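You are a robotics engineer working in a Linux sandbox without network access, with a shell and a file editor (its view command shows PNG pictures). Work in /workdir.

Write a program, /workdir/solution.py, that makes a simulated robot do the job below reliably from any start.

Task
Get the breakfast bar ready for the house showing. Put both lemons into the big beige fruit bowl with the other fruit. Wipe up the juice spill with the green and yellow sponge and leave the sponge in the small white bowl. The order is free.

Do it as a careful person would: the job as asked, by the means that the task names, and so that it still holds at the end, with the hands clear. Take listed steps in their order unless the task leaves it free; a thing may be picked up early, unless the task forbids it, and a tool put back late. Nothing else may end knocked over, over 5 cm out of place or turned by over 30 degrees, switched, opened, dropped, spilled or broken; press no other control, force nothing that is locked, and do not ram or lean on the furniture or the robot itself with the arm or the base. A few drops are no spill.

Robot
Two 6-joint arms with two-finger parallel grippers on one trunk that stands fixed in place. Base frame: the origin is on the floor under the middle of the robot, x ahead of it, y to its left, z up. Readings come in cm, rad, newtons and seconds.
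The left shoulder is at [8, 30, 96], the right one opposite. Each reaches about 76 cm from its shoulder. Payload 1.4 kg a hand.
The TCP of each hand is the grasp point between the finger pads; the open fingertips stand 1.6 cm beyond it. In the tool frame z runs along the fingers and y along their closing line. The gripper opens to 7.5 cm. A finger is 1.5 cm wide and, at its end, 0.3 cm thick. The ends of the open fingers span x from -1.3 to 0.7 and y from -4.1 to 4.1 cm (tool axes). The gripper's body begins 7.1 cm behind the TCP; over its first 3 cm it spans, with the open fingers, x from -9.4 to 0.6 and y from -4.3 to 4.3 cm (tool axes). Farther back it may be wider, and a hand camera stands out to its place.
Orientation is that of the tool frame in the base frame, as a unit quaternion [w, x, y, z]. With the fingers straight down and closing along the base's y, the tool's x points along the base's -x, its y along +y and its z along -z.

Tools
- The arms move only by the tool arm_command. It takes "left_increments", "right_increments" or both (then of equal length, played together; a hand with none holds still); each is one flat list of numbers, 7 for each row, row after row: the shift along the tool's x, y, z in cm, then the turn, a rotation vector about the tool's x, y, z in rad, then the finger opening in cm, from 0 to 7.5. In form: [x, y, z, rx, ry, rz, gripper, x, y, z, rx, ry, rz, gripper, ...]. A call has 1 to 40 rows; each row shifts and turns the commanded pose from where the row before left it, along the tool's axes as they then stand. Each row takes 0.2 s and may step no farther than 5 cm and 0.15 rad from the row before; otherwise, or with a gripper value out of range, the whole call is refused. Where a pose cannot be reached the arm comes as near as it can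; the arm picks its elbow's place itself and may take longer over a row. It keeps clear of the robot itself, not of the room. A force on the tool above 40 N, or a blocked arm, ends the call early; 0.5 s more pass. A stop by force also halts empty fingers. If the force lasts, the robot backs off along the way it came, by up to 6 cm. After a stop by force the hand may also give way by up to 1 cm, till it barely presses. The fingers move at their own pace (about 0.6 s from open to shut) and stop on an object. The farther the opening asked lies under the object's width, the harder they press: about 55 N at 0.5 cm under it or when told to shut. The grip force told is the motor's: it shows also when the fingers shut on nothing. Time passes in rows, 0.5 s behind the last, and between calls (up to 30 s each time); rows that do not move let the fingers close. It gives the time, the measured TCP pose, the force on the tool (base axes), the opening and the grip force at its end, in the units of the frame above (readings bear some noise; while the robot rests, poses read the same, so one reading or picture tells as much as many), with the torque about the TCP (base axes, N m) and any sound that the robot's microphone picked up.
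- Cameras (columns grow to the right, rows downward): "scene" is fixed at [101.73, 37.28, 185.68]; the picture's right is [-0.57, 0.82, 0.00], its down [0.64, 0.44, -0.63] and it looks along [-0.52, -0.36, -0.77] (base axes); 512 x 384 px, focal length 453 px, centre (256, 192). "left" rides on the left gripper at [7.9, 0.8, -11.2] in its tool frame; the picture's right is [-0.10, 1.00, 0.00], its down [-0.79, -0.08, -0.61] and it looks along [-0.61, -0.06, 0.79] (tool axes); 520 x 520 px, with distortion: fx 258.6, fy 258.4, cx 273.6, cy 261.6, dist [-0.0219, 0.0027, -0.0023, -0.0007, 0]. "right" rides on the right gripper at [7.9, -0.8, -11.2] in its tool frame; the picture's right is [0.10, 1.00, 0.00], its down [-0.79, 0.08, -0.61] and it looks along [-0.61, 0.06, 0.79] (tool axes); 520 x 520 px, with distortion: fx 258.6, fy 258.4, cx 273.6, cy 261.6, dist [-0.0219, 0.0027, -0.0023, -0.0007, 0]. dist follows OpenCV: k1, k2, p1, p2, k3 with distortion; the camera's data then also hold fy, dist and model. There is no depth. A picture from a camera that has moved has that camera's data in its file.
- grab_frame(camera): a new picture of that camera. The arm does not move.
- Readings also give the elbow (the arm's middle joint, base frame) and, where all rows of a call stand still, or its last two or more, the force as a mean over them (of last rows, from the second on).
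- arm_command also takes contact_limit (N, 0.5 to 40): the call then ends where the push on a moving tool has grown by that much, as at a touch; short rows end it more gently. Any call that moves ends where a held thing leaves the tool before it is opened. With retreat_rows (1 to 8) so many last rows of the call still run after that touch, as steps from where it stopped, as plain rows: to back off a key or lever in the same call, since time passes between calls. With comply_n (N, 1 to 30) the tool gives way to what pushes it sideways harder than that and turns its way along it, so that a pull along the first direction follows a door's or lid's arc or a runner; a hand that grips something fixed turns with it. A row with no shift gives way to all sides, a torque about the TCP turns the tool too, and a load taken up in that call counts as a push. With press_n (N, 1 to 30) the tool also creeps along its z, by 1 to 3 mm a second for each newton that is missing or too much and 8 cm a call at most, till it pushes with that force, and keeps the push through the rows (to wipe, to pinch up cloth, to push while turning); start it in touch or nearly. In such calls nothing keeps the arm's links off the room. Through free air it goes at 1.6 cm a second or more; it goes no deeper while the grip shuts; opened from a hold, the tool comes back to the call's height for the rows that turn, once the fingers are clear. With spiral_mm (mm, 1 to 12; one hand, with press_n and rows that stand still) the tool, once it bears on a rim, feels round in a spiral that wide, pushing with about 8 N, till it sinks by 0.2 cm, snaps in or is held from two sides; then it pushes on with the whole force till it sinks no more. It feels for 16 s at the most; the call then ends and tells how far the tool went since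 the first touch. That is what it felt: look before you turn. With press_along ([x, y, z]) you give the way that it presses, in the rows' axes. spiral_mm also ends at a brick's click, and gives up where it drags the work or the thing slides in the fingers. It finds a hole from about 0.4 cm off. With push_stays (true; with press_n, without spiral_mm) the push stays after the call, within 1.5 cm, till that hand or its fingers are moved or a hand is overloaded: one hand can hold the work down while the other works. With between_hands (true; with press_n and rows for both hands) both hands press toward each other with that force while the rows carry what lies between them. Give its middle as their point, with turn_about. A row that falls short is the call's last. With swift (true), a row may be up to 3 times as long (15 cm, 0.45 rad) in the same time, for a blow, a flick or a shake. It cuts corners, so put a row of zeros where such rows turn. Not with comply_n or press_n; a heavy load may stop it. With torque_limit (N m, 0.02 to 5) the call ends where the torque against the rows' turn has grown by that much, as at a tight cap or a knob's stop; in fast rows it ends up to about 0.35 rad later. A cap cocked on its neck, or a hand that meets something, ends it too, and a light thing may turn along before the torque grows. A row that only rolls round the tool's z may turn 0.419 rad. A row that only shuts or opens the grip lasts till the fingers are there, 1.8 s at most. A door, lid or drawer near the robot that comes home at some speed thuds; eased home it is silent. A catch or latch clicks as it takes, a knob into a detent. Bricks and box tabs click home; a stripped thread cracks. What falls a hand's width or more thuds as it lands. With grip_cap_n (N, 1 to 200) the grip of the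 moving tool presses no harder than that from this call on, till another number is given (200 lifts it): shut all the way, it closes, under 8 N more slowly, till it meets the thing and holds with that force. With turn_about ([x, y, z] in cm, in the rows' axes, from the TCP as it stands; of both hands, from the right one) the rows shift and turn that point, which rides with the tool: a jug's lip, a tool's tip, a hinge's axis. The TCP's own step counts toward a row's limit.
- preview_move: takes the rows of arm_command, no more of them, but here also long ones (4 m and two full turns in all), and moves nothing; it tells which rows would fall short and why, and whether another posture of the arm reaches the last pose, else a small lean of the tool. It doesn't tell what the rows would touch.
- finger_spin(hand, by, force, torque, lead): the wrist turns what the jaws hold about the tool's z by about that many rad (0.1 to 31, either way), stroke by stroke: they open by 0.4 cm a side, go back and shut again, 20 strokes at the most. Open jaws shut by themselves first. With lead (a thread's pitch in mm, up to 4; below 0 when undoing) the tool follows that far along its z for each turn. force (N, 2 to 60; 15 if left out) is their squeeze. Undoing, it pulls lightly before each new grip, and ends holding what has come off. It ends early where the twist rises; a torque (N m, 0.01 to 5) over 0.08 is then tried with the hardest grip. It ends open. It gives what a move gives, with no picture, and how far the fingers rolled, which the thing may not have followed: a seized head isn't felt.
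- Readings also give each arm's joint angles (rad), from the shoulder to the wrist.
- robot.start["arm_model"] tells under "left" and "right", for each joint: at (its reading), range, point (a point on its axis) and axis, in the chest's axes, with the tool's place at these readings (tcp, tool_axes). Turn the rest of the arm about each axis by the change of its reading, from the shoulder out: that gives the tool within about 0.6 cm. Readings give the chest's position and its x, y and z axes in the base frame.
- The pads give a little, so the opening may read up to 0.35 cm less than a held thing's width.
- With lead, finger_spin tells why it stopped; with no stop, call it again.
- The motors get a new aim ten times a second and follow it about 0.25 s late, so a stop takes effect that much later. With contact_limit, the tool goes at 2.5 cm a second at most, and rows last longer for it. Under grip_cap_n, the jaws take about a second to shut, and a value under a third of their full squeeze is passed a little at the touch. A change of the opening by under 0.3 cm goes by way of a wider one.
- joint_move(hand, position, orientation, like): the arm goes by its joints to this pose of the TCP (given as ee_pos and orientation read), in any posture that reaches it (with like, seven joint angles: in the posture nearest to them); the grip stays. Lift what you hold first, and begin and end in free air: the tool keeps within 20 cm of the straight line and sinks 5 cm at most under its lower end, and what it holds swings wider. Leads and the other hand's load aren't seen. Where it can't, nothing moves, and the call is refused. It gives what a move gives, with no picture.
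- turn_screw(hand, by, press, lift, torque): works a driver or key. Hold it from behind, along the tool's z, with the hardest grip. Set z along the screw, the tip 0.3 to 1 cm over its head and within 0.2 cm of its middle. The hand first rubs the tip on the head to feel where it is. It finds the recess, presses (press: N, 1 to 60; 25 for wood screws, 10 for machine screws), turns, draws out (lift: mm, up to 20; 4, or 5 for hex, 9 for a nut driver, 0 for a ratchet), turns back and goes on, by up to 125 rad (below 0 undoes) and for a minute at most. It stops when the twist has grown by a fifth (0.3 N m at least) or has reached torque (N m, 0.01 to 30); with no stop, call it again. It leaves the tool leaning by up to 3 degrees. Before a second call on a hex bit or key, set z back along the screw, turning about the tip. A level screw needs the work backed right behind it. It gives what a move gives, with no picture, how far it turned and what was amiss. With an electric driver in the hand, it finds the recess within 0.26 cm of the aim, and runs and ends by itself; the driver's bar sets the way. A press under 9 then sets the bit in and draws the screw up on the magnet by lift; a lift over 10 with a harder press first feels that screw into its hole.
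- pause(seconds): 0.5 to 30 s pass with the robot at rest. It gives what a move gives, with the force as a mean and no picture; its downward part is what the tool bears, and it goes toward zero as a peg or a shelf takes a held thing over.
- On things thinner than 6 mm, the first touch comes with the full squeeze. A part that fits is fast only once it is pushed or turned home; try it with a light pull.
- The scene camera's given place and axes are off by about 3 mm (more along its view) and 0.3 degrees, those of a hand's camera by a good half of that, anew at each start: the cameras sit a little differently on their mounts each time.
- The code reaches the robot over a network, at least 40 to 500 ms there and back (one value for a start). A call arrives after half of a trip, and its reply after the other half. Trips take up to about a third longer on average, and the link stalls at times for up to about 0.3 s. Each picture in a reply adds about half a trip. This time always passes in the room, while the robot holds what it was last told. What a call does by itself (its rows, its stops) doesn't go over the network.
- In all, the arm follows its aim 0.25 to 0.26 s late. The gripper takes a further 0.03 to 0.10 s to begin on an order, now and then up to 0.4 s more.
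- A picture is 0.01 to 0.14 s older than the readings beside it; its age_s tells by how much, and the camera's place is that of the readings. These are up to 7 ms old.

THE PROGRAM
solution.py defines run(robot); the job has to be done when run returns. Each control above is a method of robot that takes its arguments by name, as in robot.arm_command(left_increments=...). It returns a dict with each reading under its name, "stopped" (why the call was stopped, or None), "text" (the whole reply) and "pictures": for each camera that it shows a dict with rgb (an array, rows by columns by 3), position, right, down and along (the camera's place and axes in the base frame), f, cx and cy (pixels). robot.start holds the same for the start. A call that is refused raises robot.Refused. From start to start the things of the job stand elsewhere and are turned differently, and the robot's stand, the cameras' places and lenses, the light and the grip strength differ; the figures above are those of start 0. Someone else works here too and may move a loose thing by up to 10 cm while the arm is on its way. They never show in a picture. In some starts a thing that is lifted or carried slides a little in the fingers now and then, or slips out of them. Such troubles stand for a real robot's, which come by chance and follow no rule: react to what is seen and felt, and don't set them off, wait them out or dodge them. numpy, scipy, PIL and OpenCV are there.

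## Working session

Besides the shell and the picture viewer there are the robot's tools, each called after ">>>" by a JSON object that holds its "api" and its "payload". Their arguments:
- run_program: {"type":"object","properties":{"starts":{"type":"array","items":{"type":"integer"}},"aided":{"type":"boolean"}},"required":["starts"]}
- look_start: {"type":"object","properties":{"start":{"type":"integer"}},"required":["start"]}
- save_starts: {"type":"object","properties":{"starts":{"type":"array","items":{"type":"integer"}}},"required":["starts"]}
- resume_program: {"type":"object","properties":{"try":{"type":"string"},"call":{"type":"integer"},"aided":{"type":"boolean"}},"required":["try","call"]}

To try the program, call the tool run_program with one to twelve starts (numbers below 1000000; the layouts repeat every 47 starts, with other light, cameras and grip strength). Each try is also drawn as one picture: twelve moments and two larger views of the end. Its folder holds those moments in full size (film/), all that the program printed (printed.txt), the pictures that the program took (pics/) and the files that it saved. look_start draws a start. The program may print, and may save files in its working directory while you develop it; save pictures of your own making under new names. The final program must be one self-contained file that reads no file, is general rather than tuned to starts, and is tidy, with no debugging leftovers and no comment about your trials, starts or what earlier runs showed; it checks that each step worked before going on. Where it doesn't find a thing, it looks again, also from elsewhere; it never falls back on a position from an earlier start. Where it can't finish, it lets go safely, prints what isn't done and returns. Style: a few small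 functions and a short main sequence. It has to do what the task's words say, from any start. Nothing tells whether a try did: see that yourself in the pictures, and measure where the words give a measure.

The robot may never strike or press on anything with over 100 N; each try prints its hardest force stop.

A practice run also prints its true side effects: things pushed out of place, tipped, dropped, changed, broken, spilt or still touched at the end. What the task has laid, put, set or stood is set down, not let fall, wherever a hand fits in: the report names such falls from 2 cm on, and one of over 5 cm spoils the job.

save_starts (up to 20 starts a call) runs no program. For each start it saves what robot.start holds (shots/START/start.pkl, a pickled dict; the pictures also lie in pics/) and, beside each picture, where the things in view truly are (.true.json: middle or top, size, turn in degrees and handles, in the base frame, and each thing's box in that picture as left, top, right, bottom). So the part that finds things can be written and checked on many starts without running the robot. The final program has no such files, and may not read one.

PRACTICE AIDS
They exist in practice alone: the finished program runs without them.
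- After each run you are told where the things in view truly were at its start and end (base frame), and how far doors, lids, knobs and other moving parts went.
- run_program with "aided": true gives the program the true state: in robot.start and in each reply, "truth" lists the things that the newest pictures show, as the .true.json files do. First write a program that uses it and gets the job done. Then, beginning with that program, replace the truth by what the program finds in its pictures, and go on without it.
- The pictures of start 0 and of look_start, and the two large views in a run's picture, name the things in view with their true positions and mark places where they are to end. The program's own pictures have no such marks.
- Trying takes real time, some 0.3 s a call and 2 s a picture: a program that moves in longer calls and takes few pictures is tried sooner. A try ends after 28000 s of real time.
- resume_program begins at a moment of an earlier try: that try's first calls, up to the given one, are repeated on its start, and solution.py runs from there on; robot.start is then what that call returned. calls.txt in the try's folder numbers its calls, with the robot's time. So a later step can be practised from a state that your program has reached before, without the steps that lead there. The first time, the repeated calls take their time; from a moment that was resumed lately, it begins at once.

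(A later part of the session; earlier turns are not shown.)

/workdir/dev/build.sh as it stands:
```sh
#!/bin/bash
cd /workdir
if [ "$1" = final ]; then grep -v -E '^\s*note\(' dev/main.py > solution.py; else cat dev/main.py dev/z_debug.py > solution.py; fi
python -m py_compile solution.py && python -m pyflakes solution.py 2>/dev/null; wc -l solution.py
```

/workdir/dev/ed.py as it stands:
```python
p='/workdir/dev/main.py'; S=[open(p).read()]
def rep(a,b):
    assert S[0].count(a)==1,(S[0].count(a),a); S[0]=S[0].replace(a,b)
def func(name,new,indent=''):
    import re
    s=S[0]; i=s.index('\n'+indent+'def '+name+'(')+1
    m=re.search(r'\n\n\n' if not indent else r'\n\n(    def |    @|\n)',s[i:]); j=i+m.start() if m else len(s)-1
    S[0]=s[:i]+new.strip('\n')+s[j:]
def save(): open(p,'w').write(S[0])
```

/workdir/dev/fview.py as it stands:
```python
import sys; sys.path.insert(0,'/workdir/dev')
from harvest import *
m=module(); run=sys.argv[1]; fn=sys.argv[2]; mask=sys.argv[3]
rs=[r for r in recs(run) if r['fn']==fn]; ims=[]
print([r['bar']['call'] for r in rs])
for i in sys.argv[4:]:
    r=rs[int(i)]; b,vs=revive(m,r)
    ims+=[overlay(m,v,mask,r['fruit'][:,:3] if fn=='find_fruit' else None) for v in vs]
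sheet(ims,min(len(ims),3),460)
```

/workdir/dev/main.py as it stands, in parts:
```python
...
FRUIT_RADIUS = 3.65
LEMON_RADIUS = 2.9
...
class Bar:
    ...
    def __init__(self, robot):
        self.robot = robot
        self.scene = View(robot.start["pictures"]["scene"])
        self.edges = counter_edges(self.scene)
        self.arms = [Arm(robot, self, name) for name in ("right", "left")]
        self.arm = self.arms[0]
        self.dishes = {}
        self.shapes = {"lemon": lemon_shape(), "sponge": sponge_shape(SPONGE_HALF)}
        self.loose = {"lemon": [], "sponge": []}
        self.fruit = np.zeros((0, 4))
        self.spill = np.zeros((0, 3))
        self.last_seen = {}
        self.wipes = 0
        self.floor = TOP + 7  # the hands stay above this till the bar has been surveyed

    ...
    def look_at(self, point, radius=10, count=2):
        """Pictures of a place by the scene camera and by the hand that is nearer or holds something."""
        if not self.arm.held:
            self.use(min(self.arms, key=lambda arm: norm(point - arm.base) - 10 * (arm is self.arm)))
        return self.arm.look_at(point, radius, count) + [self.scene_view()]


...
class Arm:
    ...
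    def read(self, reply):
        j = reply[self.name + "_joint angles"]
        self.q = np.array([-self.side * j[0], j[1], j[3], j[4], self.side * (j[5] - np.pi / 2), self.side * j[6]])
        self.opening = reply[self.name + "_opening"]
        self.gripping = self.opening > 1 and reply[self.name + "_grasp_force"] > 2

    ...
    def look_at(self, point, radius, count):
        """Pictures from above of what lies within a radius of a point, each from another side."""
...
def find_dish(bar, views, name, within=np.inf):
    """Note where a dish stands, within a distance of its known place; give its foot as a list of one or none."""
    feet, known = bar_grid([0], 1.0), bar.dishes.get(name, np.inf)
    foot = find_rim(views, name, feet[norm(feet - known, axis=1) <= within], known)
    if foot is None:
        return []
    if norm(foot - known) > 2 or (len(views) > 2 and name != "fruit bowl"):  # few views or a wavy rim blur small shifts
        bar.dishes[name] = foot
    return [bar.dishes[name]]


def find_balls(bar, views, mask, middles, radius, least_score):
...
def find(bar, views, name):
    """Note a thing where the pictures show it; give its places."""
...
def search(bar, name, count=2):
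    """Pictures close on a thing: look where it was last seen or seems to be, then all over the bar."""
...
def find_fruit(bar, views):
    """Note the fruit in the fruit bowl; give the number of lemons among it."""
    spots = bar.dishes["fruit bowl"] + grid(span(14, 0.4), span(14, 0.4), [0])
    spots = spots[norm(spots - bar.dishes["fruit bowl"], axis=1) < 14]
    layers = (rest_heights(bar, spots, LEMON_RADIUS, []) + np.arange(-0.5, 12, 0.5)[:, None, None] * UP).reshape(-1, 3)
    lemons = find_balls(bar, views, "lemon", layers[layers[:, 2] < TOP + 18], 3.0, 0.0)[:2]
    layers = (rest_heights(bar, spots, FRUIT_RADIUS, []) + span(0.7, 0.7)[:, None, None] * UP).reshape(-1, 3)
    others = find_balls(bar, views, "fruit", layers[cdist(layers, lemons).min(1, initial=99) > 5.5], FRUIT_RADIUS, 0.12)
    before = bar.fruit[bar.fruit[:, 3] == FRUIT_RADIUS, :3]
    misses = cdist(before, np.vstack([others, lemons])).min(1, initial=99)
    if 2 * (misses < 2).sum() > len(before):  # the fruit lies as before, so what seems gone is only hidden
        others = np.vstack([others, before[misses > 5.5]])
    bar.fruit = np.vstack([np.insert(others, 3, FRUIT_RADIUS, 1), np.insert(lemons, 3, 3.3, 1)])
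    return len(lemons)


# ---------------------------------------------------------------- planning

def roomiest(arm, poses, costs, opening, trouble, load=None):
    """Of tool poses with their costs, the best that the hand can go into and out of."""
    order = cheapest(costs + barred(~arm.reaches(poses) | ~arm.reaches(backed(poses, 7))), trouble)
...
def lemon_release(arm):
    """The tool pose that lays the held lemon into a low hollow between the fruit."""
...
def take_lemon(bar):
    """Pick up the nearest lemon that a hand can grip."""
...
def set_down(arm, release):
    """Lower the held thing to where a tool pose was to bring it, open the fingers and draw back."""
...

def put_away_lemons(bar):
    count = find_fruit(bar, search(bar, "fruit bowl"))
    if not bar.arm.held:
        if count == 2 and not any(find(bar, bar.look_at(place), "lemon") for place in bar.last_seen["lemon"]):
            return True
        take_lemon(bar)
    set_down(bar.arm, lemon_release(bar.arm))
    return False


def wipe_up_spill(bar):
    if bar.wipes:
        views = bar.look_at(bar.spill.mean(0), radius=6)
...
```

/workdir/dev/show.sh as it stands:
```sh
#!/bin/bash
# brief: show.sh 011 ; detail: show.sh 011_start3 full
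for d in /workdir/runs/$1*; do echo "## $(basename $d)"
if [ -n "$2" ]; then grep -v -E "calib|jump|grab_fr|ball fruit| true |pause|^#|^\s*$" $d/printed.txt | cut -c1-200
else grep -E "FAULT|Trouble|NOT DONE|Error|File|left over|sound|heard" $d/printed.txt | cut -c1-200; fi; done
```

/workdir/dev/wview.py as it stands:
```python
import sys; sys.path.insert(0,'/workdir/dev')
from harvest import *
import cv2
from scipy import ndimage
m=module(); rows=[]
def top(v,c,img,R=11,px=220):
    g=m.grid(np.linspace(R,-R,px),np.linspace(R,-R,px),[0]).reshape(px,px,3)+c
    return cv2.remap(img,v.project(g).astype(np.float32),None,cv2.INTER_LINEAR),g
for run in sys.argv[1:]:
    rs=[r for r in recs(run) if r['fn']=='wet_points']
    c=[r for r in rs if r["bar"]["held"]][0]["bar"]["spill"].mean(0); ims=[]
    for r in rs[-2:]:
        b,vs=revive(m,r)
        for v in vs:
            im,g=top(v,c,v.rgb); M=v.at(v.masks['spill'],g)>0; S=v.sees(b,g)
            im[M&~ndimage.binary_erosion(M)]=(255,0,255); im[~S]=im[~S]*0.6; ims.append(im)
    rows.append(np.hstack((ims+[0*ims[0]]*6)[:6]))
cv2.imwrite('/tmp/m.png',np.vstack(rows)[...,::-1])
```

>>> {"api": "run_program", "payload": {"starts": [155,152,188,190,193,195,197,199,201,203,205,207]}}

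```text
start 155: the program ran to its end; ended at 388 s after 207 calls; force stops 0; side effects: none; picture: runs/022_start155/film.png
truly, at the start (base frame, cm): lemon middle [55.2, 33.7, 96.2], turned 63.0 degrees; fruit bowl middle [67.0, 1.0, 100.5], turned 90.0 degrees; lemon middle [64.5, 31.8, 95.8], turned 140.0 degrees; sponge middle [53.9, -24.8, 94.1]; cereal bowl middle [51.9, -38.6, 95.9], turned -12.0 degrees; side plate middle [61.0, 31.0, 93.5], turned 90.0 degrees; orange middle [59.2, -5.5, 101.8], turned 22.0 degrees; orange middle [62.8, 10.1, 101.6], turned -53.0 degrees; apple middle [59.3, 3.7, 100.0], turned -152.0 degrees; orange middle [65.9, 5.4, 97.7], turned 90.0 degrees; orange middle [63.5, -1.5, 97.5], turned 132.0 degrees
truly, at the end (base frame, cm): lemon middle [56.4, 8.1, 104.3], turned 58.0 degrees; fruit bowl middle [67.0, 1.0, 100.5], turned 90.0 degrees; lemon middle [60.2, 12.7, 106.7], turned 43.0 degrees; sponge middle [52.1, -38.5, 96.5]; cereal bowl middle [51.9, -38.6, 95.9], turned -12.0 degrees; side plate middle [61.0, 31.0, 93.5], turned 90.0 degrees; orange middle [63.0, 10.2, 101.6], turned -51.0 degrees; orange middle [59.1, -5.5, 101.7], turned 22.0 degrees

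start 152: the program ran to its end; ended at 665 s after 315 calls; force stops 0; side effects: none; picture: runs/022_start152/film.png
truly, at the start (base frame, cm): lemon middle [55.2, 28.7, 96.2], turned 63.0 degrees; fruit bowl middle [67.0, -4.0, 100.5], turned 90.0 degrees; lemon middle [64.5, 26.8, 95.8], turned 140.0 degrees; sponge middle [51.4, -32.9, 94.1]; cereal bowl middle [56.0, -54.3, 95.9], turned -5.0 degrees; side plate middle [61.0, 26.0, 93.5], turned 90.0 degrees; orange middle [59.2, -10.5, 101.8], turned 22.0 degrees; apple middle [59.3, -1.3, 100.0], turned -152.0 degrees; orange middle [62.8, 5.1, 101.6], turned -53.0 degrees; apple middle [67.9, -11.9, 99.6], turned -100.0 degrees
truly, at the end (base frame, cm): lemon middle [56.4, -6.9, 101.3], turned -13.0 degrees; fruit bowl middle [67.0, -4.0, 100.5], turned 90.0 degrees; lemon middle [57.6, -8.9, 106.4], turned 71.0 degrees; sponge middle [56.2, -54.4, 96.5]; cereal bowl middle [56.0, -54.3, 95.9], turned -5.0 degrees; side plate middle [61.0, 26.0, 93.5], turned 90.0 degrees; orange middle [61.3, -12.0, 101.6], turned 33.0 degrees

start 188: the program ran to its end; ended at 393 s after 209 calls; force stops 0; side effects: none; picture: runs/022_start188/film.png
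truly, at the start (base frame, cm): lemon middle [55.2, 33.7, 96.2], turned 63.0 degrees; fruit bowl middle [67.0, 1.0, 100.5], turned 90.0 degrees; lemon middle [64.5, 31.8, 95.8], turned 140.0 degrees; sponge middle [48.1, -26.6, 94.1]; cereal bowl middle [54.6, -41.9, 95.9], turned -106.0 degrees; side plate middle [61.0, 31.0, 93.5], turned 90.0 degrees; orange middle [59.2, -5.5, 101.8], turned 22.0 degrees; orange middle [62.8, 10.1, 101.6], turned -53.0 degrees; apple middle [59.3, 3.7, 100.0], turned -152.0 degrees; orange middle [65.9, 5.4, 97.7], turned 90.0 degrees; orange middle [63.5, -1.5, 97.5], turned 132.0 degrees
truly, at the end (base frame, cm): lemon middle [56.3, 8.0, 104.3], turned 59.0 degrees; fruit bowl middle [67.0, 1.0, 100.5], turned 90.0 degrees; lemon middle [60.0, 12.5, 106.7], turned 45.0 degrees; sponge middle [54.7, -41.8, 96.5]; cereal bowl middle [54.6, -41.9, 95.9], turned -106.0 degrees; side plate middle [61.0, 31.0, 93.5], turned 90.0 degrees; orange middle [59.2, -5.5, 101.8], turned 21.0 degrees; orange middle [63.0, 10.2, 101.6], turned -51.0 degrees

start 190: the program ran to its end; ended at 412 s after 204 calls; force stops 0; side effects: none; picture: runs/022_start190/film.png
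truly, at the start (base frame, cm): lemon middle [55.2, 38.7, 96.2], turned 63.0 degrees; fruit bowl middle [67.0, 6.0, 100.5], turned 90.0 degrees; lemon middle [64.5, 36.8, 95.8], turned 140.0 degrees; sponge middle [46.5, -19.4, 94.1]; cereal bowl middle [48.4, -38.2, 95.9], turned 13.0 degrees; side plate middle [61.0, 36.0, 93.5], turned 90.0 degrees; orange middle [59.2, -0.5, 101.8], turned 22.0 degrees
truly, at the end (base frame, cm): lemon middle [56.5, 13.4, 104.5], turned 56.0 degrees; fruit bowl middle [67.0, 6.0, 100.5], turned 90.0 degrees; lemon middle [63.5, 18.9, 106.2], turned 148.0 degrees; sponge middle [48.5, -38.3, 96.5]; cereal bowl middle [48.4, -38.2, 95.9], turned 13.0 degrees; side plate middle [61.0, 36.0, 93.5], turned 90.0 degrees; orange middle [62.9, 15.1, 101.6], turned -52.0 degrees; apple middle [59.3, 8.7, 100.0], turned -152.0 degrees

start 193: the program ran to its end; ended at 395 s after 200 calls; force stops 0; side effects: none; picture: runs/022_start193/film.png
truly, at the start (base frame, cm): lemon middle [45.2, 43.7, 96.2], turned 63.0 degrees; fruit bowl middle [57.0, 11.0, 100.5], turned 90.0 degrees; lemon middle [54.5, 41.8, 95.8], turned 140.0 degrees; sponge middle [43.0, -13.0, 94.1]; cereal bowl middle [45.9, -40.7, 95.9], turned -175.0 degrees; side plate middle [51.0, 41.0, 93.5], turned 90.0 degrees; orange middle [52.8, 20.1, 101.6], turned -53.0 degrees; apple middle [49.3, 13.7, 100.0], turned -152.0 degrees; orange middle [55.9, 15.4, 97.7], turned 90.0 degrees
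truly, at the end (base frame, cm): lemon middle [46.5, 18.4, 104.1], turned 18.0 degrees; fruit bowl middle [57.0, 11.0, 100.5], turned 90.0 degrees; lemon middle [57.2, 11.2, 102.5], turned 39.0 degrees; sponge middle [46.0, -40.8, 96.5]; cereal bowl middle [45.9, -40.7, 95.9], turned -175.0 degrees; side plate middle [51.0, 41.0, 93.5], turned 90.0 degrees; orange middle [53.0, 20.2, 101.6], turned -51.0 degrees; apple middle [49.4, 13.8, 100.0], turned -152.0 degrees; orange middle [56.0, 15.4, 97.7], turned 90.0 degrees; orange middle [49.1, 4.5, 101.7], turned 22.0 degrees; orange middle [53.5, 8.5, 97.5], turned 132.0 degrees; apple middle [62.9, 16.3, 99.4], turned -50.0 degrees; orange middle [60.8, 9.4, 97.6], turned 167.0 degrees; apple middle [57.9, 3.1, 99.6], turned -100.0 degrees

start 195: the program ran to its end; ended at 361 s after 208 calls; force stops 0; side effects: none; picture: runs/022_start195/film.png
truly, at the start (base frame, cm): lemon middle [55.2, 38.7, 96.2], turned 63.0 degrees; fruit bowl middle [67.0, 6.0, 100.5], turned 90.0 degrees; lemon middle [64.5, 36.8, 95.8], turned 140.0 degrees; sponge middle [53.7, -19.4, 94.1]; cereal bowl middle [53.5, -34.0, 95.9], turned 97.0 degrees; side plate middle [61.0, 36.0, 93.5], turned 90.0 degrees; orange middle [59.2, -0.5, 101.8], turned 22.0 degrees
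truly, at the end (base frame, cm): lemon middle [56.5, 13.2, 104.4], turned 53.0 degrees; fruit bowl middle [67.0, 6.0, 100.5], turned 90.0 degrees; lemon middle [59.9, 17.5, 106.8], turned 109.0 degrees; sponge middle [53.5, -33.9, 96.5]; cereal bowl middle [53.5, -34.0, 95.9], turned 97.0 degrees; side plate middle [61.0, 36.0, 93.5], turned 90.0 degrees; orange middle [63.0, 15.2, 101.6], turned -51.0 degrees; apple middle [59.4, 8.8, 100.0], turned -153.0 degrees

start 197: the program ran to its end; ended at 383 s after 204 calls; force stops 0; side effects: none; picture: runs/022_start197/film.png
truly, at the start (base frame, cm): lemon middle [50.2, 33.7, 96.2], turned 63.0 degrees; fruit bowl middle [62.0, 1.0, 100.5], turned 90.0 degrees; lemon middle [59.5, 31.8, 95.8], turned 140.0 degrees; sponge middle [48.9, -25.3, 94.1]; cereal bowl middle [47.9, -48.3, 95.9], turned 119.0 degrees; side plate middle [56.0, 31.0, 93.5], turned 90.0 degrees; orange middle [54.2, -5.5, 101.8], turned 22.0 degrees; orange middle [58.5, -1.5, 97.5], turned 132.0 degrees; apple middle [62.9, -6.9, 99.6], turned -100.0 degrees; apple middle [54.3, 3.7, 100.0], turned -152.0 degrees; orange middle [60.9, 5.4, 97.7], turned 90.0 degrees; orange middle [65.8, -0.6, 97.6], turned 167.0 degrees
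truly, at the end (base frame, cm): lemon middle [51.8, 8.8, 104.1], turned 59.0 degrees; fruit bowl middle [62.0, 1.0, 100.5], turned 91.0 degrees; lemon middle [50.2, -0.3, 102.7], turned 127.0 degrees; sponge middle [48.0, -48.2, 96.5]; cereal bowl middle [47.9, -48.3, 95.9], turned 119.0 degrees; side plate middle [56.0, 31.0, 93.5], turned 90.0 degrees; orange middle [58.4, 10.4, 101.7], turned -47.0 degrees; orange middle [54.3, -5.6, 101.7], turned 22.0 degrees; apple middle [54.6, 3.9, 99.9], turned -155.0 degrees

start 199: the program ran to its end; ended at 428 s after 211 calls; force stops 0; side effects: none; picture: runs/022_start199/film.png
truly, at the start (base frame, cm): lemon middle [55.2, 28.7, 96.2], turned 63.0 degrees; fruit bowl middle [67.0, -4.0, 100.5], turned 90.0 degrees; lemon middle [64.5, 26.8, 95.8], turned 140.0 degrees; sponge middle [51.4, -32.9, 94.1]; cereal bowl middle [56.0, -54.3, 95.9], turned -5.0 degrees; side plate middle [61.0, 26.0, 93.5], turned 90.0 degrees; orange middle [59.2, -10.5, 101.8], turned 22.0 degrees; orange middle [63.5, -6.5, 97.5], turned 132.0 degrees; apple middle [59.3, -1.3, 100.0], turned -152.0 degrees; apple middle [67.9, -11.9, 99.6], turned -100.0 degrees; orange middle [62.8, 5.1, 101.6], turned -53.0 degrees
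truly, at the end (base frame, cm): lemon middle [57.2, 3.0, 105.0], turned 70.0 degrees; fruit bowl middle [67.0, -4.0, 100.5], turned 90.0 degrees; lemon middle [55.3, -5.3, 103.3], turned 30.0 degrees; sponge middle [56.2, -54.7, 96.6]; cereal bowl middle [56.0, -54.3, 95.9], turned -5.0 degrees; side plate middle [61.0, 26.0, 93.5], turned 90.0 degrees; orange middle [59.2, -10.6, 101.8], turned 21.0 degrees

start 201: the program ran to its end; ended at 465 s after 221 calls; force stops 0; side effects: none; picture: runs/022_start201/film.png
truly, at the start (base frame, cm): lemon middle [45.2, 33.7, 96.2], turned 63.0 degrees; fruit bowl middle [57.0, 1.0, 100.5], turned 90.0 degrees; lemon middle [54.5, 31.8, 95.8], turned 140.0 degrees; sponge middle [41.1, -24.3, 94.1]; cereal bowl middle [58.8, -41.8, 95.9], turned 88.0 degrees; side plate middle [51.0, 31.0, 93.5], turned 90.0 degrees; orange middle [52.8, 10.1, 101.6], turned -53.0 degrees
truly, at the end (base frame, cm): lemon middle [46.6, 8.5, 104.1], turned 50.0 degrees; fruit bowl middle [57.0, 1.0, 100.5], turned 90.0 degrees; lemon middle [45.0, -0.4, 103.0], turned 124.0 degrees; sponge middle [59.6, -41.8, 96.6]; cereal bowl middle [59.0, -41.9, 95.9], turned 84.0 degrees; side plate middle [51.0, 31.0, 93.5], turned 90.0 degrees; orange middle [53.1, 10.3, 101.6], turned -50.0 degrees; orange middle [49.2, -5.5, 101.7], turned 22.0 degrees; apple middle [49.5, 3.8, 100.0], turned -153.0 degrees; apple middle [57.9, -6.9, 99.6], turned -100.0 degrees; orange middle [56.0, 5.4, 97.7], turned 89.0 degrees; orange middle [53.5, -1.6, 97.5], turned 132.0 degrees

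start 203: the program ran to its end; ended at 422 s after 220 calls; force stops 0; side effects: none; picture: runs/022_start203/film.png
truly, at the start (base frame, cm): lemon middle [45.2, 33.7, 96.2], turned 63.0 degrees; fruit bowl middle [57.0, 1.0, 100.5], turned 90.0 degrees; lemon middle [54.5, 31.8, 95.8], turned 140.0 degrees; sponge middle [40.8, -24.9, 94.1]; cereal bowl middle [54.3, -41.3, 95.9], turned -69.0 degrees; side plate middle [51.0, 31.0, 93.5], turned 90.0 degrees; orange middle [52.8, 10.1, 101.6], turned -53.0 degrees
truly, at the end (base frame, cm): lemon middle [46.6, 8.6, 104.2], turned 49.0 degrees; fruit bowl middle [57.0, 1.0, 100.5], turned 90.0 degrees; lemon middle [44.9, -0.3, 103.1], turned 126.0 degrees; sponge middle [54.4, -41.3, 96.5]; cereal bowl middle [54.3, -41.3, 95.9], turned -69.0 degrees; side plate middle [51.0, 31.0, 93.5], turned 90.0 degrees; orange middle [53.1, 10.3, 101.6], turned -50.0 degrees; orange middle [49.2, -5.5, 101.8], turned 21.0 degrees; apple middle [49.4, 3.8, 100.0], turned -153.0 degrees; apple middle [57.9, -6.9, 99.6], turned -100.0 degrees; orange middle [56.0, 5.4, 97.7], turned 89.0 degrees; orange middle [53.5, -1.5, 97.5], turned 132.0 degrees

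start 205: the program ran to its end; ended at 389 s after 201 calls; force stops 0; side effects: none; picture: runs/022_start205/film.png
truly, at the start (base frame, cm): lemon middle [45.2, 43.7, 96.2], turned 63.0 degrees; fruit bowl middle [57.0, 11.0, 100.5], turned 90.0 degrees; lemon middle [54.5, 41.8, 95.8], turned 140.0 degrees; sponge middle [41.0, -15.1, 94.1]; cereal bowl middle [49.1, -39.8, 95.9], turned -154.0 degrees; side plate middle [51.0, 41.0, 93.5], turned 90.0 degrees; orange middle [52.8, 20.1, 101.6], turned -53.0 degrees; apple middle [49.3, 13.7, 100.0], turned -152.0 degrees
truly, at the end (base frame, cm): lemon middle [46.6, 18.5, 104.0], turned 34.0 degrees; fruit bowl middle [57.0, 11.0, 100.5], turned 90.0 degrees; lemon middle [45.0, 9.7, 102.9], turned 130.0 degrees; sponge middle [49.2, -39.8, 96.5]; cereal bowl middle [49.1, -39.8, 95.9], turned -154.0 degrees; side plate middle [51.0, 41.0, 93.5], turned 90.0 degrees; orange middle [53.2, 20.3, 101.6], turned -49.0 degrees; apple middle [49.6, 13.9, 99.9], turned -155.0 degrees; orange middle [56.0, 15.4, 97.7], turned 87.0 degrees; orange middle [49.3, 4.4, 101.7], turned 21.0 degrees; orange middle [53.5, 8.4, 97.5], turned 132.0 degrees; apple middle [62.9, 16.3, 99.4], turned -50.0 degrees; orange middle [60.9, 9.4, 97.6], turned 167.0 degrees

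start 207: the program ran to its end; ended at 432 s after 227 calls; force stops 0; side effects: none; picture: runs/022_start207/film.png
truly, at the start (base frame, cm): lemon middle [55.2, 28.7, 96.2], turned 63.0 degrees; fruit bowl middle [67.0, -4.0, 100.5], turned 90.0 degrees; lemon middle [64.5, 26.8, 95.8], turned 140.0 degrees; sponge middle [49.0, -29.7, 94.1]; cereal bowl middle [51.9, -48.5, 95.9], turned -135.0 degrees; side plate middle [61.0, 26.0, 93.5], turned 90.0 degrees; orange middle [59.2, -10.5, 101.8], turned 22.0 degrees; orange middle [63.5, -6.5, 97.5], turned 132.0 degrees; apple middle [59.3, -1.3, 100.0], turned -152.0 degrees; orange middle [62.8, 5.1, 101.6], turned -53.0 degrees; apple middle [67.9, -11.9, 99.6], turned -100.0 degrees
truly, at the end (base frame, cm): lemon middle [56.5, 3.3, 104.2], turned 46.0 degrees; fruit bowl middle [67.0, -4.0, 100.5], turned 90.0 degrees; lemon middle [61.5, 8.7, 106.6], turned 91.0 degrees; sponge middle [52.0, -48.7, 96.5]; cereal bowl middle [51.9, -48.5, 95.9], turned -135.0 degrees; side plate middle [61.0, 26.0, 93.5], turned 90.0 degrees; orange middle [59.2, -10.5, 101.8], turned 22.0 degrees
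```

```bash
cd /workdir; dev/show.sh 022; grep -E "=====|ball lemon|hollows|plan|Trouble|look |dish|hold|fit " runs/022_start152/printed.txt | cut -c1-200 | head -120
```

```text
## 022_start152
Trouble: no lemon is to be seen
    left over 0 0 0
## 022_start155
    left over 0 8 0
## 022_start188
    left over 0 0 0
## 022_start190
    left over 0 0 0
## 022_start193
    left over 0 0 0
## 022_start195
    left over 0 0 0
## 022_start197
    left over 0 4 0
## 022_start199
    left over 0 0 0
## 022_start201
    left over 44 0 0
    left over 0 2 0
## 022_start203
    left over 37 0 0
    left over 0 0 0
## 022_start205
    left over 0 0 0
## 022_start207
    left over 19 8 0
    left over 0 0 0
    ===== get_ready
    dish fruit bowl [67.2 -2.6 92.5] 0.73 1
    dish fruit bowl [67.4 -2.8 92.5] 0.96 2
    look [ 59.2 -32.6  92.5] side [-0.58 -0.34  0.74] -0.74
    look [ 59.2 -32.6  92.5] side [-0.63  0.36  0.69] -0.69
    look [ 59.2 -32.6  92.5] side [-0.23  0.24  0.94] -0.39
    look [59.2 27.4 92.5] side [-0.58 -0.34  0.74] -0.74
    look [59.2 27.4 92.5] side [-0.63  0.36  0.69] -0.69
    look [59.2 27.4 92.5] side [-0.25  0.8   0.54] -0.54
    dish small bowl [ 56.4 -53.6  92.5] 0.78 7
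    dish plate [61.2 26.6 92.5] 0.71 7
    ball lemon [55.  29.  96.1] 0.52
    ball lemon [64.5 27.5 96.1] 0.51
    fit lemon [55.39 29.15 96.17] [-0.93  0.03  0.37] 280 [0.05 0.1  0.21] [-0.02 -0.42  0.07  0.   -0.46  1.05]
    fit lemon [64.67 27.31 95.88] [ 0.78  0.61 -0.08] 214 [0.07 0.09 0.16] [-0.24 -0.08 -0.22 -0.    0.11 -1.33]
    fit sponge [ 51.63 -32.47  94.11] [-0.72  0.7   0.  ] 556 [0.07 0.1  0.17] [ 0.07 -0.12  0.03  0.02 -0.    0.01]
    ===== put_away_lemons
    look [ 67.2   -2.6  101.92] side [-0.45  0.64  0.62] -0.44
    look [ 67.2   -2.6  101.92] side [-0.71  0.04  0.7 ] -0.51
    dish fruit bowl [67.8 -3.2 92.5] 0.8 3
    look [55.39 29.15 96.17] side [-0.63 -0.29  0.72] -0.72
    look [55.39 29.15 96.17] side [-0.44  0.26  0.86] -0.67
    look [55.39 29.15 96.17] side [-0.39 -0.77  0.5 ] -0.47
    ball lemon [55.5 29.5 96.1] 0.62
    ball lemon [64.5 27.  96.1] 0.57
    fit lemon [55.43 29.28 96.18] [-0.91  0.07  0.4 ] 250 [0.06 0.1  0.16] [-0.17  0.16  0.08 -0.   -0.5   1.  ]
    fit lemon [64.6  27.35 95.97] [ 0.8   0.58 -0.11] 241 [0.06 0.09 0.15] [ 0.1   0.35 -0.13  0.    0.12  0.63]
    dish plate [61.2 26.6 92.5] 1.01 4
    plan 0.2 0.6 [55.26 29.31 95.94] y [0.07 0.99 0.08] z [ 0.81 -0.01 -0.58] gap 0.63
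    dish fruit bowl [67.4 -3.2 92.5] 0.82 2
    dish small bowl [ 56.2 -53.8  92.5] 1.18 2
    fit lemon [55.52 29.31 96.42] [-0.91  0.07  0.4 ] 118 [0.04 0.06 0.14] [ 0.01 -0.1   0.24 -0.   -0.   -0.  ]
    fit lemon [55.5  29.27 96.35] [-0.92  0.08  0.37] 165 [0.04 0.17 0.51] [-0.01  0.06 -0.06  0.    0.03 -0.  ]
    hollows [[-10.5, 6.8, 11.4], [-12.0, -2.5, 11.1], [2.0, 9.5, 7.7], [0.8, 4.8, 11.2], [0.0, -1.2, 10.3], [-3.8, -12.2, 12.0], [10.0, -1.2, 8.1], [7.2, -7.5, 8.6]]
    plan 5.64 6.95 [ 54.19  -5.03 105.39] y [ 0.63  0.63 -0.46] z [ 0.43 -0.77 -0.47] gap 0.34
    fit lemon [ 52.74  -1.66 112.97] [ 0.79 -0.49 -0.38] 118 [0.1  0.26 2.41] [ 0.05  0.14 -0.13 -0.   -0.02  0.35]
    dish fruit bowl [68.  -3.4 92.5] 0.81 2
    dish small bowl [ 56.  -53.8  92.5] 0.86 2
    dish fruit bowl [67.4 -3.2 92.5] 0.88 1
    dish small bowl [ 56.2 -53.8  92.5] 1.18 1
    ===== put_away_lemons
    look [ 67.2   -2.6  101.92] side [-0.85  0.22  0.48] -0.48
    look [ 67.2   -2.6  101.92] side [-0.45  0.64  0.62] -0.43
    dish fruit bowl [67.6 -3.2 92.5] 0.81 3
    look [64.6  27.35 95.97] side [-0.36  0.25  0.9 ] -0.71
    look [64.6  27.35 95.97] side [-0.67 -0.34  0.66] -0.66
    look [64.6  27.35 95.97] side [-0.84  0.22  0.5 ] -0.5
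    ball lemon [64.5 27.5 96.1] 0.56
    fit lemon [64.62 27.35 95.99] [ 0.78  0.62 -0.09] 251 [0.05 0.08 0.15] [-0.06 -0.19 -0.11 -0.    0.09 -0.32]
    dish plate [61.2 26.6 92.5] 1.09 4
    plan 0.25 0.37 [64.46 27.22 95.77] y [-0.55  0.83 -0.08] z [ 0.64  0.36 -0.67] gap 0.8
    dish fruit bowl [67.6 -3.2 92.5] 0.84 2
    dish small bowl [ 56.2 -53.8  92.5] 1.18 2
    fit lemon [64.77 27.18 96.1 ] [ 0.78  0.62 -0.09] 139 [0.05 0.07 0.2 ] [ 0.01 -0.23  0.1   0.   -0.01  0.  ]
    fit lemon [64.62 27.46 96.14] [ 0.78  0.63 -0.09] 150 [0.06 0.08 0.18] [ 0.02  0.31  0.05 -0.    0.    0.  ]
    hollows [[-10.0, 7.0, 11.0], [-12.0, -2.5, 11.1], [2.2, 9.8, 8.0], [0.5, -0.8, 10.5], [-3.5, -12.0, 11.5], [9.8, -1.0, 8.0]]
    plan 5.11 7.76 [ 55.14  -6.09 105.04] y [ 0.5   0.8  -0.34] z [ 0.6  -0.6  -0.52] gap 0.14
    fit lemon [ 51.67  -2.29 114.98] [ 0.86 -0.5   0.09] 113 [0.07 0.13 0.31] [-0.   -0.04  0.03  0.   -0.01  0.  ]
    hold [-0.44 -0.   -0.35] [-0.46 -0.04 -0.37]
    dish fruit bowl [67.8 -3.  92.5] 0.83 2
    dish small bowl [ 56.2 -53.8  92.5] 0.86 2
    dish fruit bowl [67.8 -3.2 92.5] 0.88 1
    dish small bowl [ 56.2 -53.8  92.5] 1.18 1
    ===== put_away_lemons
    look [ 67.2   -2.6  101.92] side [-0.85  0.22  0.48] -0.48
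    look [ 67.2   -2.6  101.92] side [-0.45  0.64  0.62] -0.43
    dish fruit bowl [67.8 -3.2 92.5] 0.83 3
    ball lemon [ 58.    -8.6  106.68] 0.39
    look [48.  25.  92.5] side [-0.51  0.43  0.74] -0.56
    look [48.  25.  92.5] side [-0.49 -0.15  0.86] -0.46
    look [48.  25.  92.5] side [-0.72 -0.5   0.47] -0.25
    look [48.  50.  92.5] side [-0.26 -0.54  0.8 ] -0.8
    look [48.  50.  92.5] side [-0.59  0.13  0.8 ] -0.8
    look [48.  50.  92.5] side [-0.78 -0.37  0.51] -0.51
    look [48.   0.  92.5] side [-0.17  0.58  0.8 ] -0.8
    look [48.   0.  92.5] side [-0.66  0.24  0.71] -0.71
    look [48.   0.  92.5] side [-0.46 -0.29  0.84] -0.62
    look [68.  25.  92.5] side [-0.35  0.26  0.9 ] -0.34
    look [68.  25.  92.5] side [-0.23  0.72  0.66] 0.01
    look [68.  25.  92.5] side [-0.49 -0.33  0.81] -0.06
    look [68.  50.  92.5] side [-0.5  -0.06  0.86] -0.68
    look [68.  50.  92.5] side [-0.37 -0.72  0.59] -0.59
    look [68.  50.  92.5] side [-0.68  0.47  0.56] -0.56
    look [68.   0.  92.5] side [-0.51  0.59  0.63] 0.31
    look [68.   0.  92.5] side [-0.44  0.85  0.3 ] 0.34
    look [68.   0.  92.5] side [-0.75  0.04  0.66] 0.47
    look [ 48.  -25.   92.5] side [-0.55 -0.23  0.8 ] -0.8
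    look [ 48.  -25.   92.5] side [-0.08 -0.61  0.79] -0.79
    look [ 48.  -25.   92.5] side [-0.47  0.41  0.78] -0.78
    look [ 68.  -25.   92.5] side [-0.7   0.04  0.71] -0.71
    look [ 68.  -25.   92.5] side [-0.58 -0.51  0.63] -0.59
    look [ 68.  -25.   92.5] side [-0.35 -0.26  0.9 ] -0.31
    look [ 48.  -50.   92.5] side [-0.53 -0.43  0.73] -0.54
    look [ 48.  -50.   92.5] side [-0.28  0.65  0.71] -0.52
    look [ 48.  -50.   92.5] side [-0.83  0.3   0.48] -0.48
    look [ 68.  -50.   92.5] side [-0.43  0.52  0.74] -0.55
    look [ 68.  -50.   92.5] side [-0.5   0.06  0.86] -0.32
    look [ 68.  -50.   92.5] side [-0.06  0.75  0.66] -0.04
Trouble: no lemon is to be seen
    ===== put_away_lemons
    look [ 67.2   -2.6  101.92] side [-0.51 -0.34  0.79] -0.6
    look [ 67.2   -2.6  101.92] side [-0.78  0.3   0.55] -0.36
    dish fruit bowl [67.2 -3.6 92.5] 0.84 3
    ball lemon [ 57.6   -8.6  107.22] 0.3
    ball lemon [ 56.8   -6.6  101.44] 0.21
    ===== free_hands
    ===== wipe_up_spill
    look [ 67.06 -29.29  92.5 ] side [-0.63  0.29  0.72] -0.72
    look [ 67.06 -29.29  92.5 ] side [-0.62 -0.3   0.72] -0.72
    look [ 56.4  -53.6   96.52] side [-0.29  0.24  0.93] -0.74
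    look [ 56.4  -53.6   96.52] side [-0.69 -0.01  0.72] -0.4
    dish small bowl [ 56.2 -53.8  92.5] 1.27 3
    look [ 51.63 -32.47  94.11] side [-0.53 -0.27  0.8 ] -0.8
    look [ 51.63 -32.47  94.11] side [-0.5   0.32  0.8 ] -0.8
    fit sponge [ 51.7  -32.45  94.11] [-0.72  0.7  -0.02] 292 [0.06 0.1  0.15] [-0.11 -0.88  0.03  0.03  0.02  0.01]
    plan 0.83 0.83 [ 51.71 -32.42  95.1 ] y [ 0.7   0.72 -0.03] z [ 0.48 -0.5  -0.72] gap 1.0
    dish fruit bowl [67.6 -3.  92.5] 0.8 2
    dish small bowl [ 56.4 -54.   92.5] 1.06 2
    fit sponge [ 51.68 -32.56  94.19] [-0.72  0.7  -0.01] 221 [0.05 0.07 0.13] [-0.05  0.09  0.08 -0.   -0.02  0.  ]
    fit sponge [ 51.56 -32.73  94.25] [-0.71  0.71  0.  ] 225 [0.04 0.06 0.1 ] [-0.03  0.21  0.05 -0.   -0.01 -0.02]
```

```bash
cd /workdir; python dev/fview.py 022_start152 find_fruit lemon 0 1 2 3; grep -E "=====|ball fruit" runs/022_start152/printed.txt | head -40
```

```text
[32, 79, 126, 234]
    ===== get_ready
    ===== put_away_lemons
    ball fruit [ 59.2  -10.2  102.43] 0.55
    ball fruit [73.2  1.4 99.9] 0.42
    ball fruit [ 59.2  -1.  100.4] 0.39
    ball fruit [63.2  -6.6  98.36] 0.33
    ball fruit [ 68.   -11.8  100.73] 0.33
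    ball fruit [ 62.8    5.4  101.33] 0.32
    ball fruit [71.2 -5.4 97.9] 0.29
    ball fruit [66.8  0.2 97.6] 0.28
    ===== put_away_lemons
    ball fruit [ 59.6   -9.8  102.27] 0.37
    ball fruit [ 73.2    1.8  100.04] 0.32
    ball fruit [ 68.   -11.   100.64] 0.3
    ball fruit [71.2 -5.4 97.9] 0.29
    ball fruit [66.8  0.2 97.6] 0.2
    ball fruit [63.2  -5.8  98.72] 0.2
    ball fruit [ 63.2    5.   100.79] 0.12
    ===== put_away_lemons
    ball fruit [73.2  1.4 99.9] 0.31
    ball fruit [ 62.   -11.8  101.74] 0.28
    ball fruit [71.2 -5.  98.5] 0.28
    ball fruit [64.8 -7.  97.3] 0.25
    ball fruit [64.8   2.2  98.17] 0.24
    ball fruit [ 68.8  -11.4  100.44] 0.19
    ball fruit [60.  -1.8 99.9] 0.13
    ===== put_away_lemons
    ball fruit [ 73.2    1.8  100.04] 0.37
    ball fruit [72.  -4.6 97.4] 0.31
    ball fruit [ 63.6    5.8  101.34] 0.31
    ball fruit [ 61.6  -11.4  101.53] 0.25
    ball fruit [64.8 -6.6 97.1] 0.24
    ball fruit [ 60.    -0.6  100.07] 0.19
    ball fruit [ 68.4  -11.4  100.38] 0.19
    ball fruit [67.2  1.  97.6] 0.16
    ===== free_hands
    ===== wipe_up_spill
    ===== wipe_up_spill
    ===== put_away_sponge
    ===== put_away_sponge
```

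View /tmp/m.png

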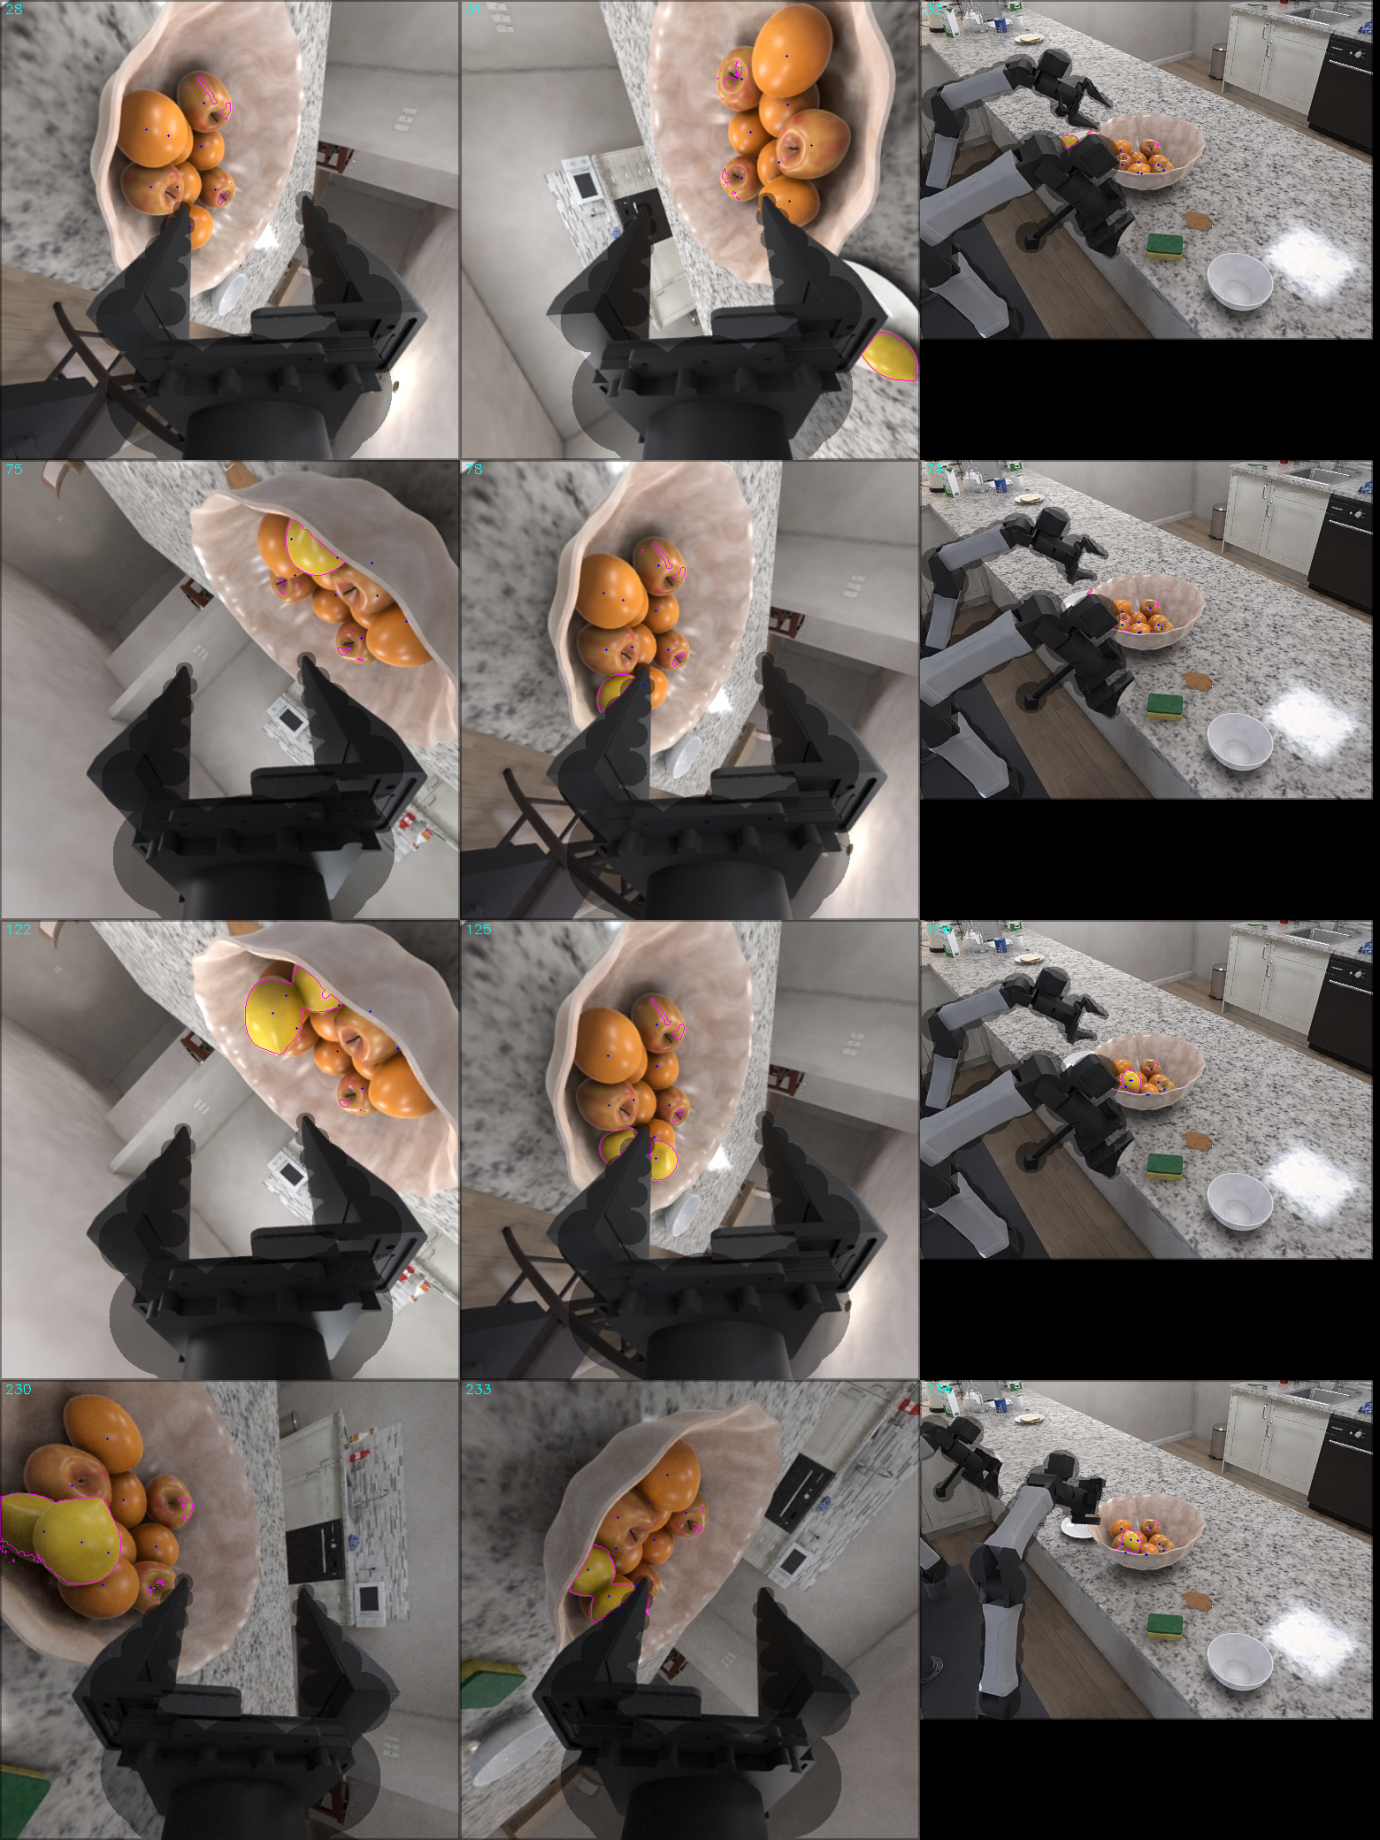

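```bash
cd /workdir/dev; cat > /tmp/e.py <<'E'
from ed import *
rep("        self.last_seen = {}\n", "        self.last_seen = {}\n        self.laid = []  # where lemons were let go in the fruit bowl, the last one first\n")
rep('''

# ---------------------------------------------------------------- planning
''', '''

def count_lemons(bar):
    """The number of lemons in the fruit bowl; where a laid one is missed, look closer and keep its place free."""
    views = search(bar, "fruit bowl")
    count = find_fruit(bar, views)
    for place in bar.laid:
        if count < len(bar.laid):
            count = find_fruit(bar, bar.look_at(place, radius=3))
    if count < len(bar.laid):
        bar.fruit = np.vstack([bar.fruit, np.insert(bar.laid, 3, LEMON_RADIUS, 1)])
    return count


# ---------------------------------------------------------------- planning
''')
rep('''    views = search(bar, "fruit bowl")
    count = find_fruit(bar, views)
''','''    count = find_fruit(bar, search(bar, "fruit bowl"))
''')
func('put_away_lemons','''
def put_away_lemons(bar):
    count = count_lemons(bar)
    if not bar.arm.held:
        if count == 2 and not any(find(bar, bar.look_at(place), "lemon") for place in bar.last_seen["lemon"]):
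            return True
        take_lemon(bar)
    release = lemon_release(bar.arm)
    set_down(bar.arm, release)
    bar.laid = [(release @ bar.arm.hold)[:3, 3], *bar.laid[:1]]
    return False
''')
save()
E
PYTHONPATH=. python /tmp/e.py; ./build.sh
cat > /tmp/ls.py <<'E'
import sys,glob,os,re
for d in sorted(glob.glob('/workdir/runs/01[789]_*')+glob.glob('/workdir/runs/02[12]_*')):
    t=open(d+'/printed.txt').read()
    out=[]
    for blk in t.split('=====')[1:]:
        if 'put_away_lemons' in blk[:30]:
            out.append([float(m[2]) for m in re.finditer(r'ball lemon \[.* (\S+)\s*\] (\S+)',blk) if float(m[1])>98])
    print(os.path.basename(d),out)
E
python /tmp/ls.py
```

```text
1188 solution.py
017_start4 [[], [0.52], [0.56, 0.46]]
017_start49 [[], [0.6], [0.46, 0.45]]
017_start54 [[], [0.56], [0.53, 0.13]]
017_start6 [[], [0.51], [0.5, 0.42]]
017_start61 [[], [0.55], [0.61, 0.42]]
017_start96 [[], [0.6], [0.57, 0.5]]
018_start10011 [[], [0.54], [0.54, 0.48]]
018_start14622 [[], [0.54], [0.53, 0.23]]
018_start1983 [[], [0.45], [0.59, 0.39]]
018_start235144 [[], [0.35], [0.44, 0.29]]
018_start3025 [[], [0.59], [0.55, 0.44]]
018_start365527 [[], [0.62], [0.63, 0.52]]
018_start417754 [[], [0.58], [0.57, 0.51]]
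018_start42545 [[], [0.27], [0.54, 0.19]]
018_start61 [[], [0.56], [0.48, 0.47]]
018_start705012 [[], [0.54], [0.61, 0.54]]
018_start92920 [[], [0.6], [0.52, 0.48]]
018_start940533 [[], [0.57], [0.55, 0.52]]
019_start127765 [[], [0.58], [0.5, 0.43]]
019_start147630 [[], [0.45], [0.4, 0.32]]
019_start15089 [[], [0.37], [0.55, 0.45]]
019_start1983 [[], [0.35], [0.34, 0.24]]
019_start208872 [[], [0.55], [0.53, 0.43]]
019_start26096 [[], [0.5], [0.55, 0.48]]
019_start3634 [[], [0.52], [0.59, 0.52]]
019_start365527 [[], [0.62], [0.65, 0.49]]
019_start464179 [[], [0.55], [0.49, 0.42]]
019_start564060 [[], [0.68], [0.62, 0.47]]
019_start58004 [[], [0.5], [0.51, 0.48]]
019_start760474 [[], [0.47], [0.53, 0.16]]
021_start142 [[], [], [0.47], [0.48, 0.43]]
021_start144 [[], [0.46], [0.49, 0.34]]
021_start145 [[], [], [0.62], [0.63, 0.61]]
021_start147 [[], [0.57], [0.63, 0.51]]
021_start148 [[], [], [0.54], [0.52, 0.48]]
021_start151 [[], [], [0.54], [0.57, 0.57]]
021_start152 [[], [], [0.15], [0.58, 0.37]]
021_start154 [[], [], [0.45], [0.47, 0.41]]
021_start155 [[], [0.52], [0.54, 0.31]]
021_start157 [[], [], [0.61], [0.61, 0.49]]
022_start152 [[], [], [0.39], [0.3, 0.21]]
022_start155 [[], [0.55], [0.47, 0.41]]
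022_start188 [[], [0.58], [0.5, 0.42]]
022_start190 [[], [0.56], [0.61, 0.53]]
022_start193 [[], [0.61], [0.59, 0.56]]
022_start195 [[], [0.6], [0.52, 0.45]]
022_start197 [[], [0.58], [0.62, 0.48]]
022_start199 [[], [0.54], [0.57, 0.41]]
022_start201 [[], [0.53], [0.6, 0.56]]
022_start203 [[], [0.64], [0.64, 0.6]]
022_start205 [[], [0.61], [0.62, 0.53]]
022_start207 [[], [0.69], [0.65, 0.43]]
```

```bash
cd /workdir/dev; cat > /tmp/e.py <<'E'
from ed import *
rep('''        bar.dishes[name] = foot
    return [bar.dishes[name]]''','''        bar.dishes[name] = foot
        if name == "fruit bowl":
            bar.fruit, bar.laid = bar.fruit[:0], []
    return [bar.dishes[name]]''')
rep('''    misses = cdist(before, np.vstack([others, lemons])).min(1, initial=99)
    if 2 * (misses < 2).sum() > len(before):  # the fruit lies as before, so what seems gone is only hidden
        others = np.vstack([others, before[misses > 5.5]])
    bar.fruit = np.vstack([np.insert(others, 3, FRUIT_RADIUS, 1), np.insert(lemons, 3, 3.3, 1)])''',
'''    hidden = before[cdist(before, np.vstack([others, lemons])).min(1, initial=99) > 5.5]
    bar.fruit = np.vstack([np.insert(np.vstack([others, hidden]), 3, FRUIT_RADIUS, 1), np.insert(lemons, 3, 3.3, 1)])''')
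save()
E
PYTHONPATH=. python /tmp/e.py; ./build.sh; python wview.py 022_start201 022_start203 022_start207 022_start155 022_start197 022_start188
```

```text
1188 solution.py
```

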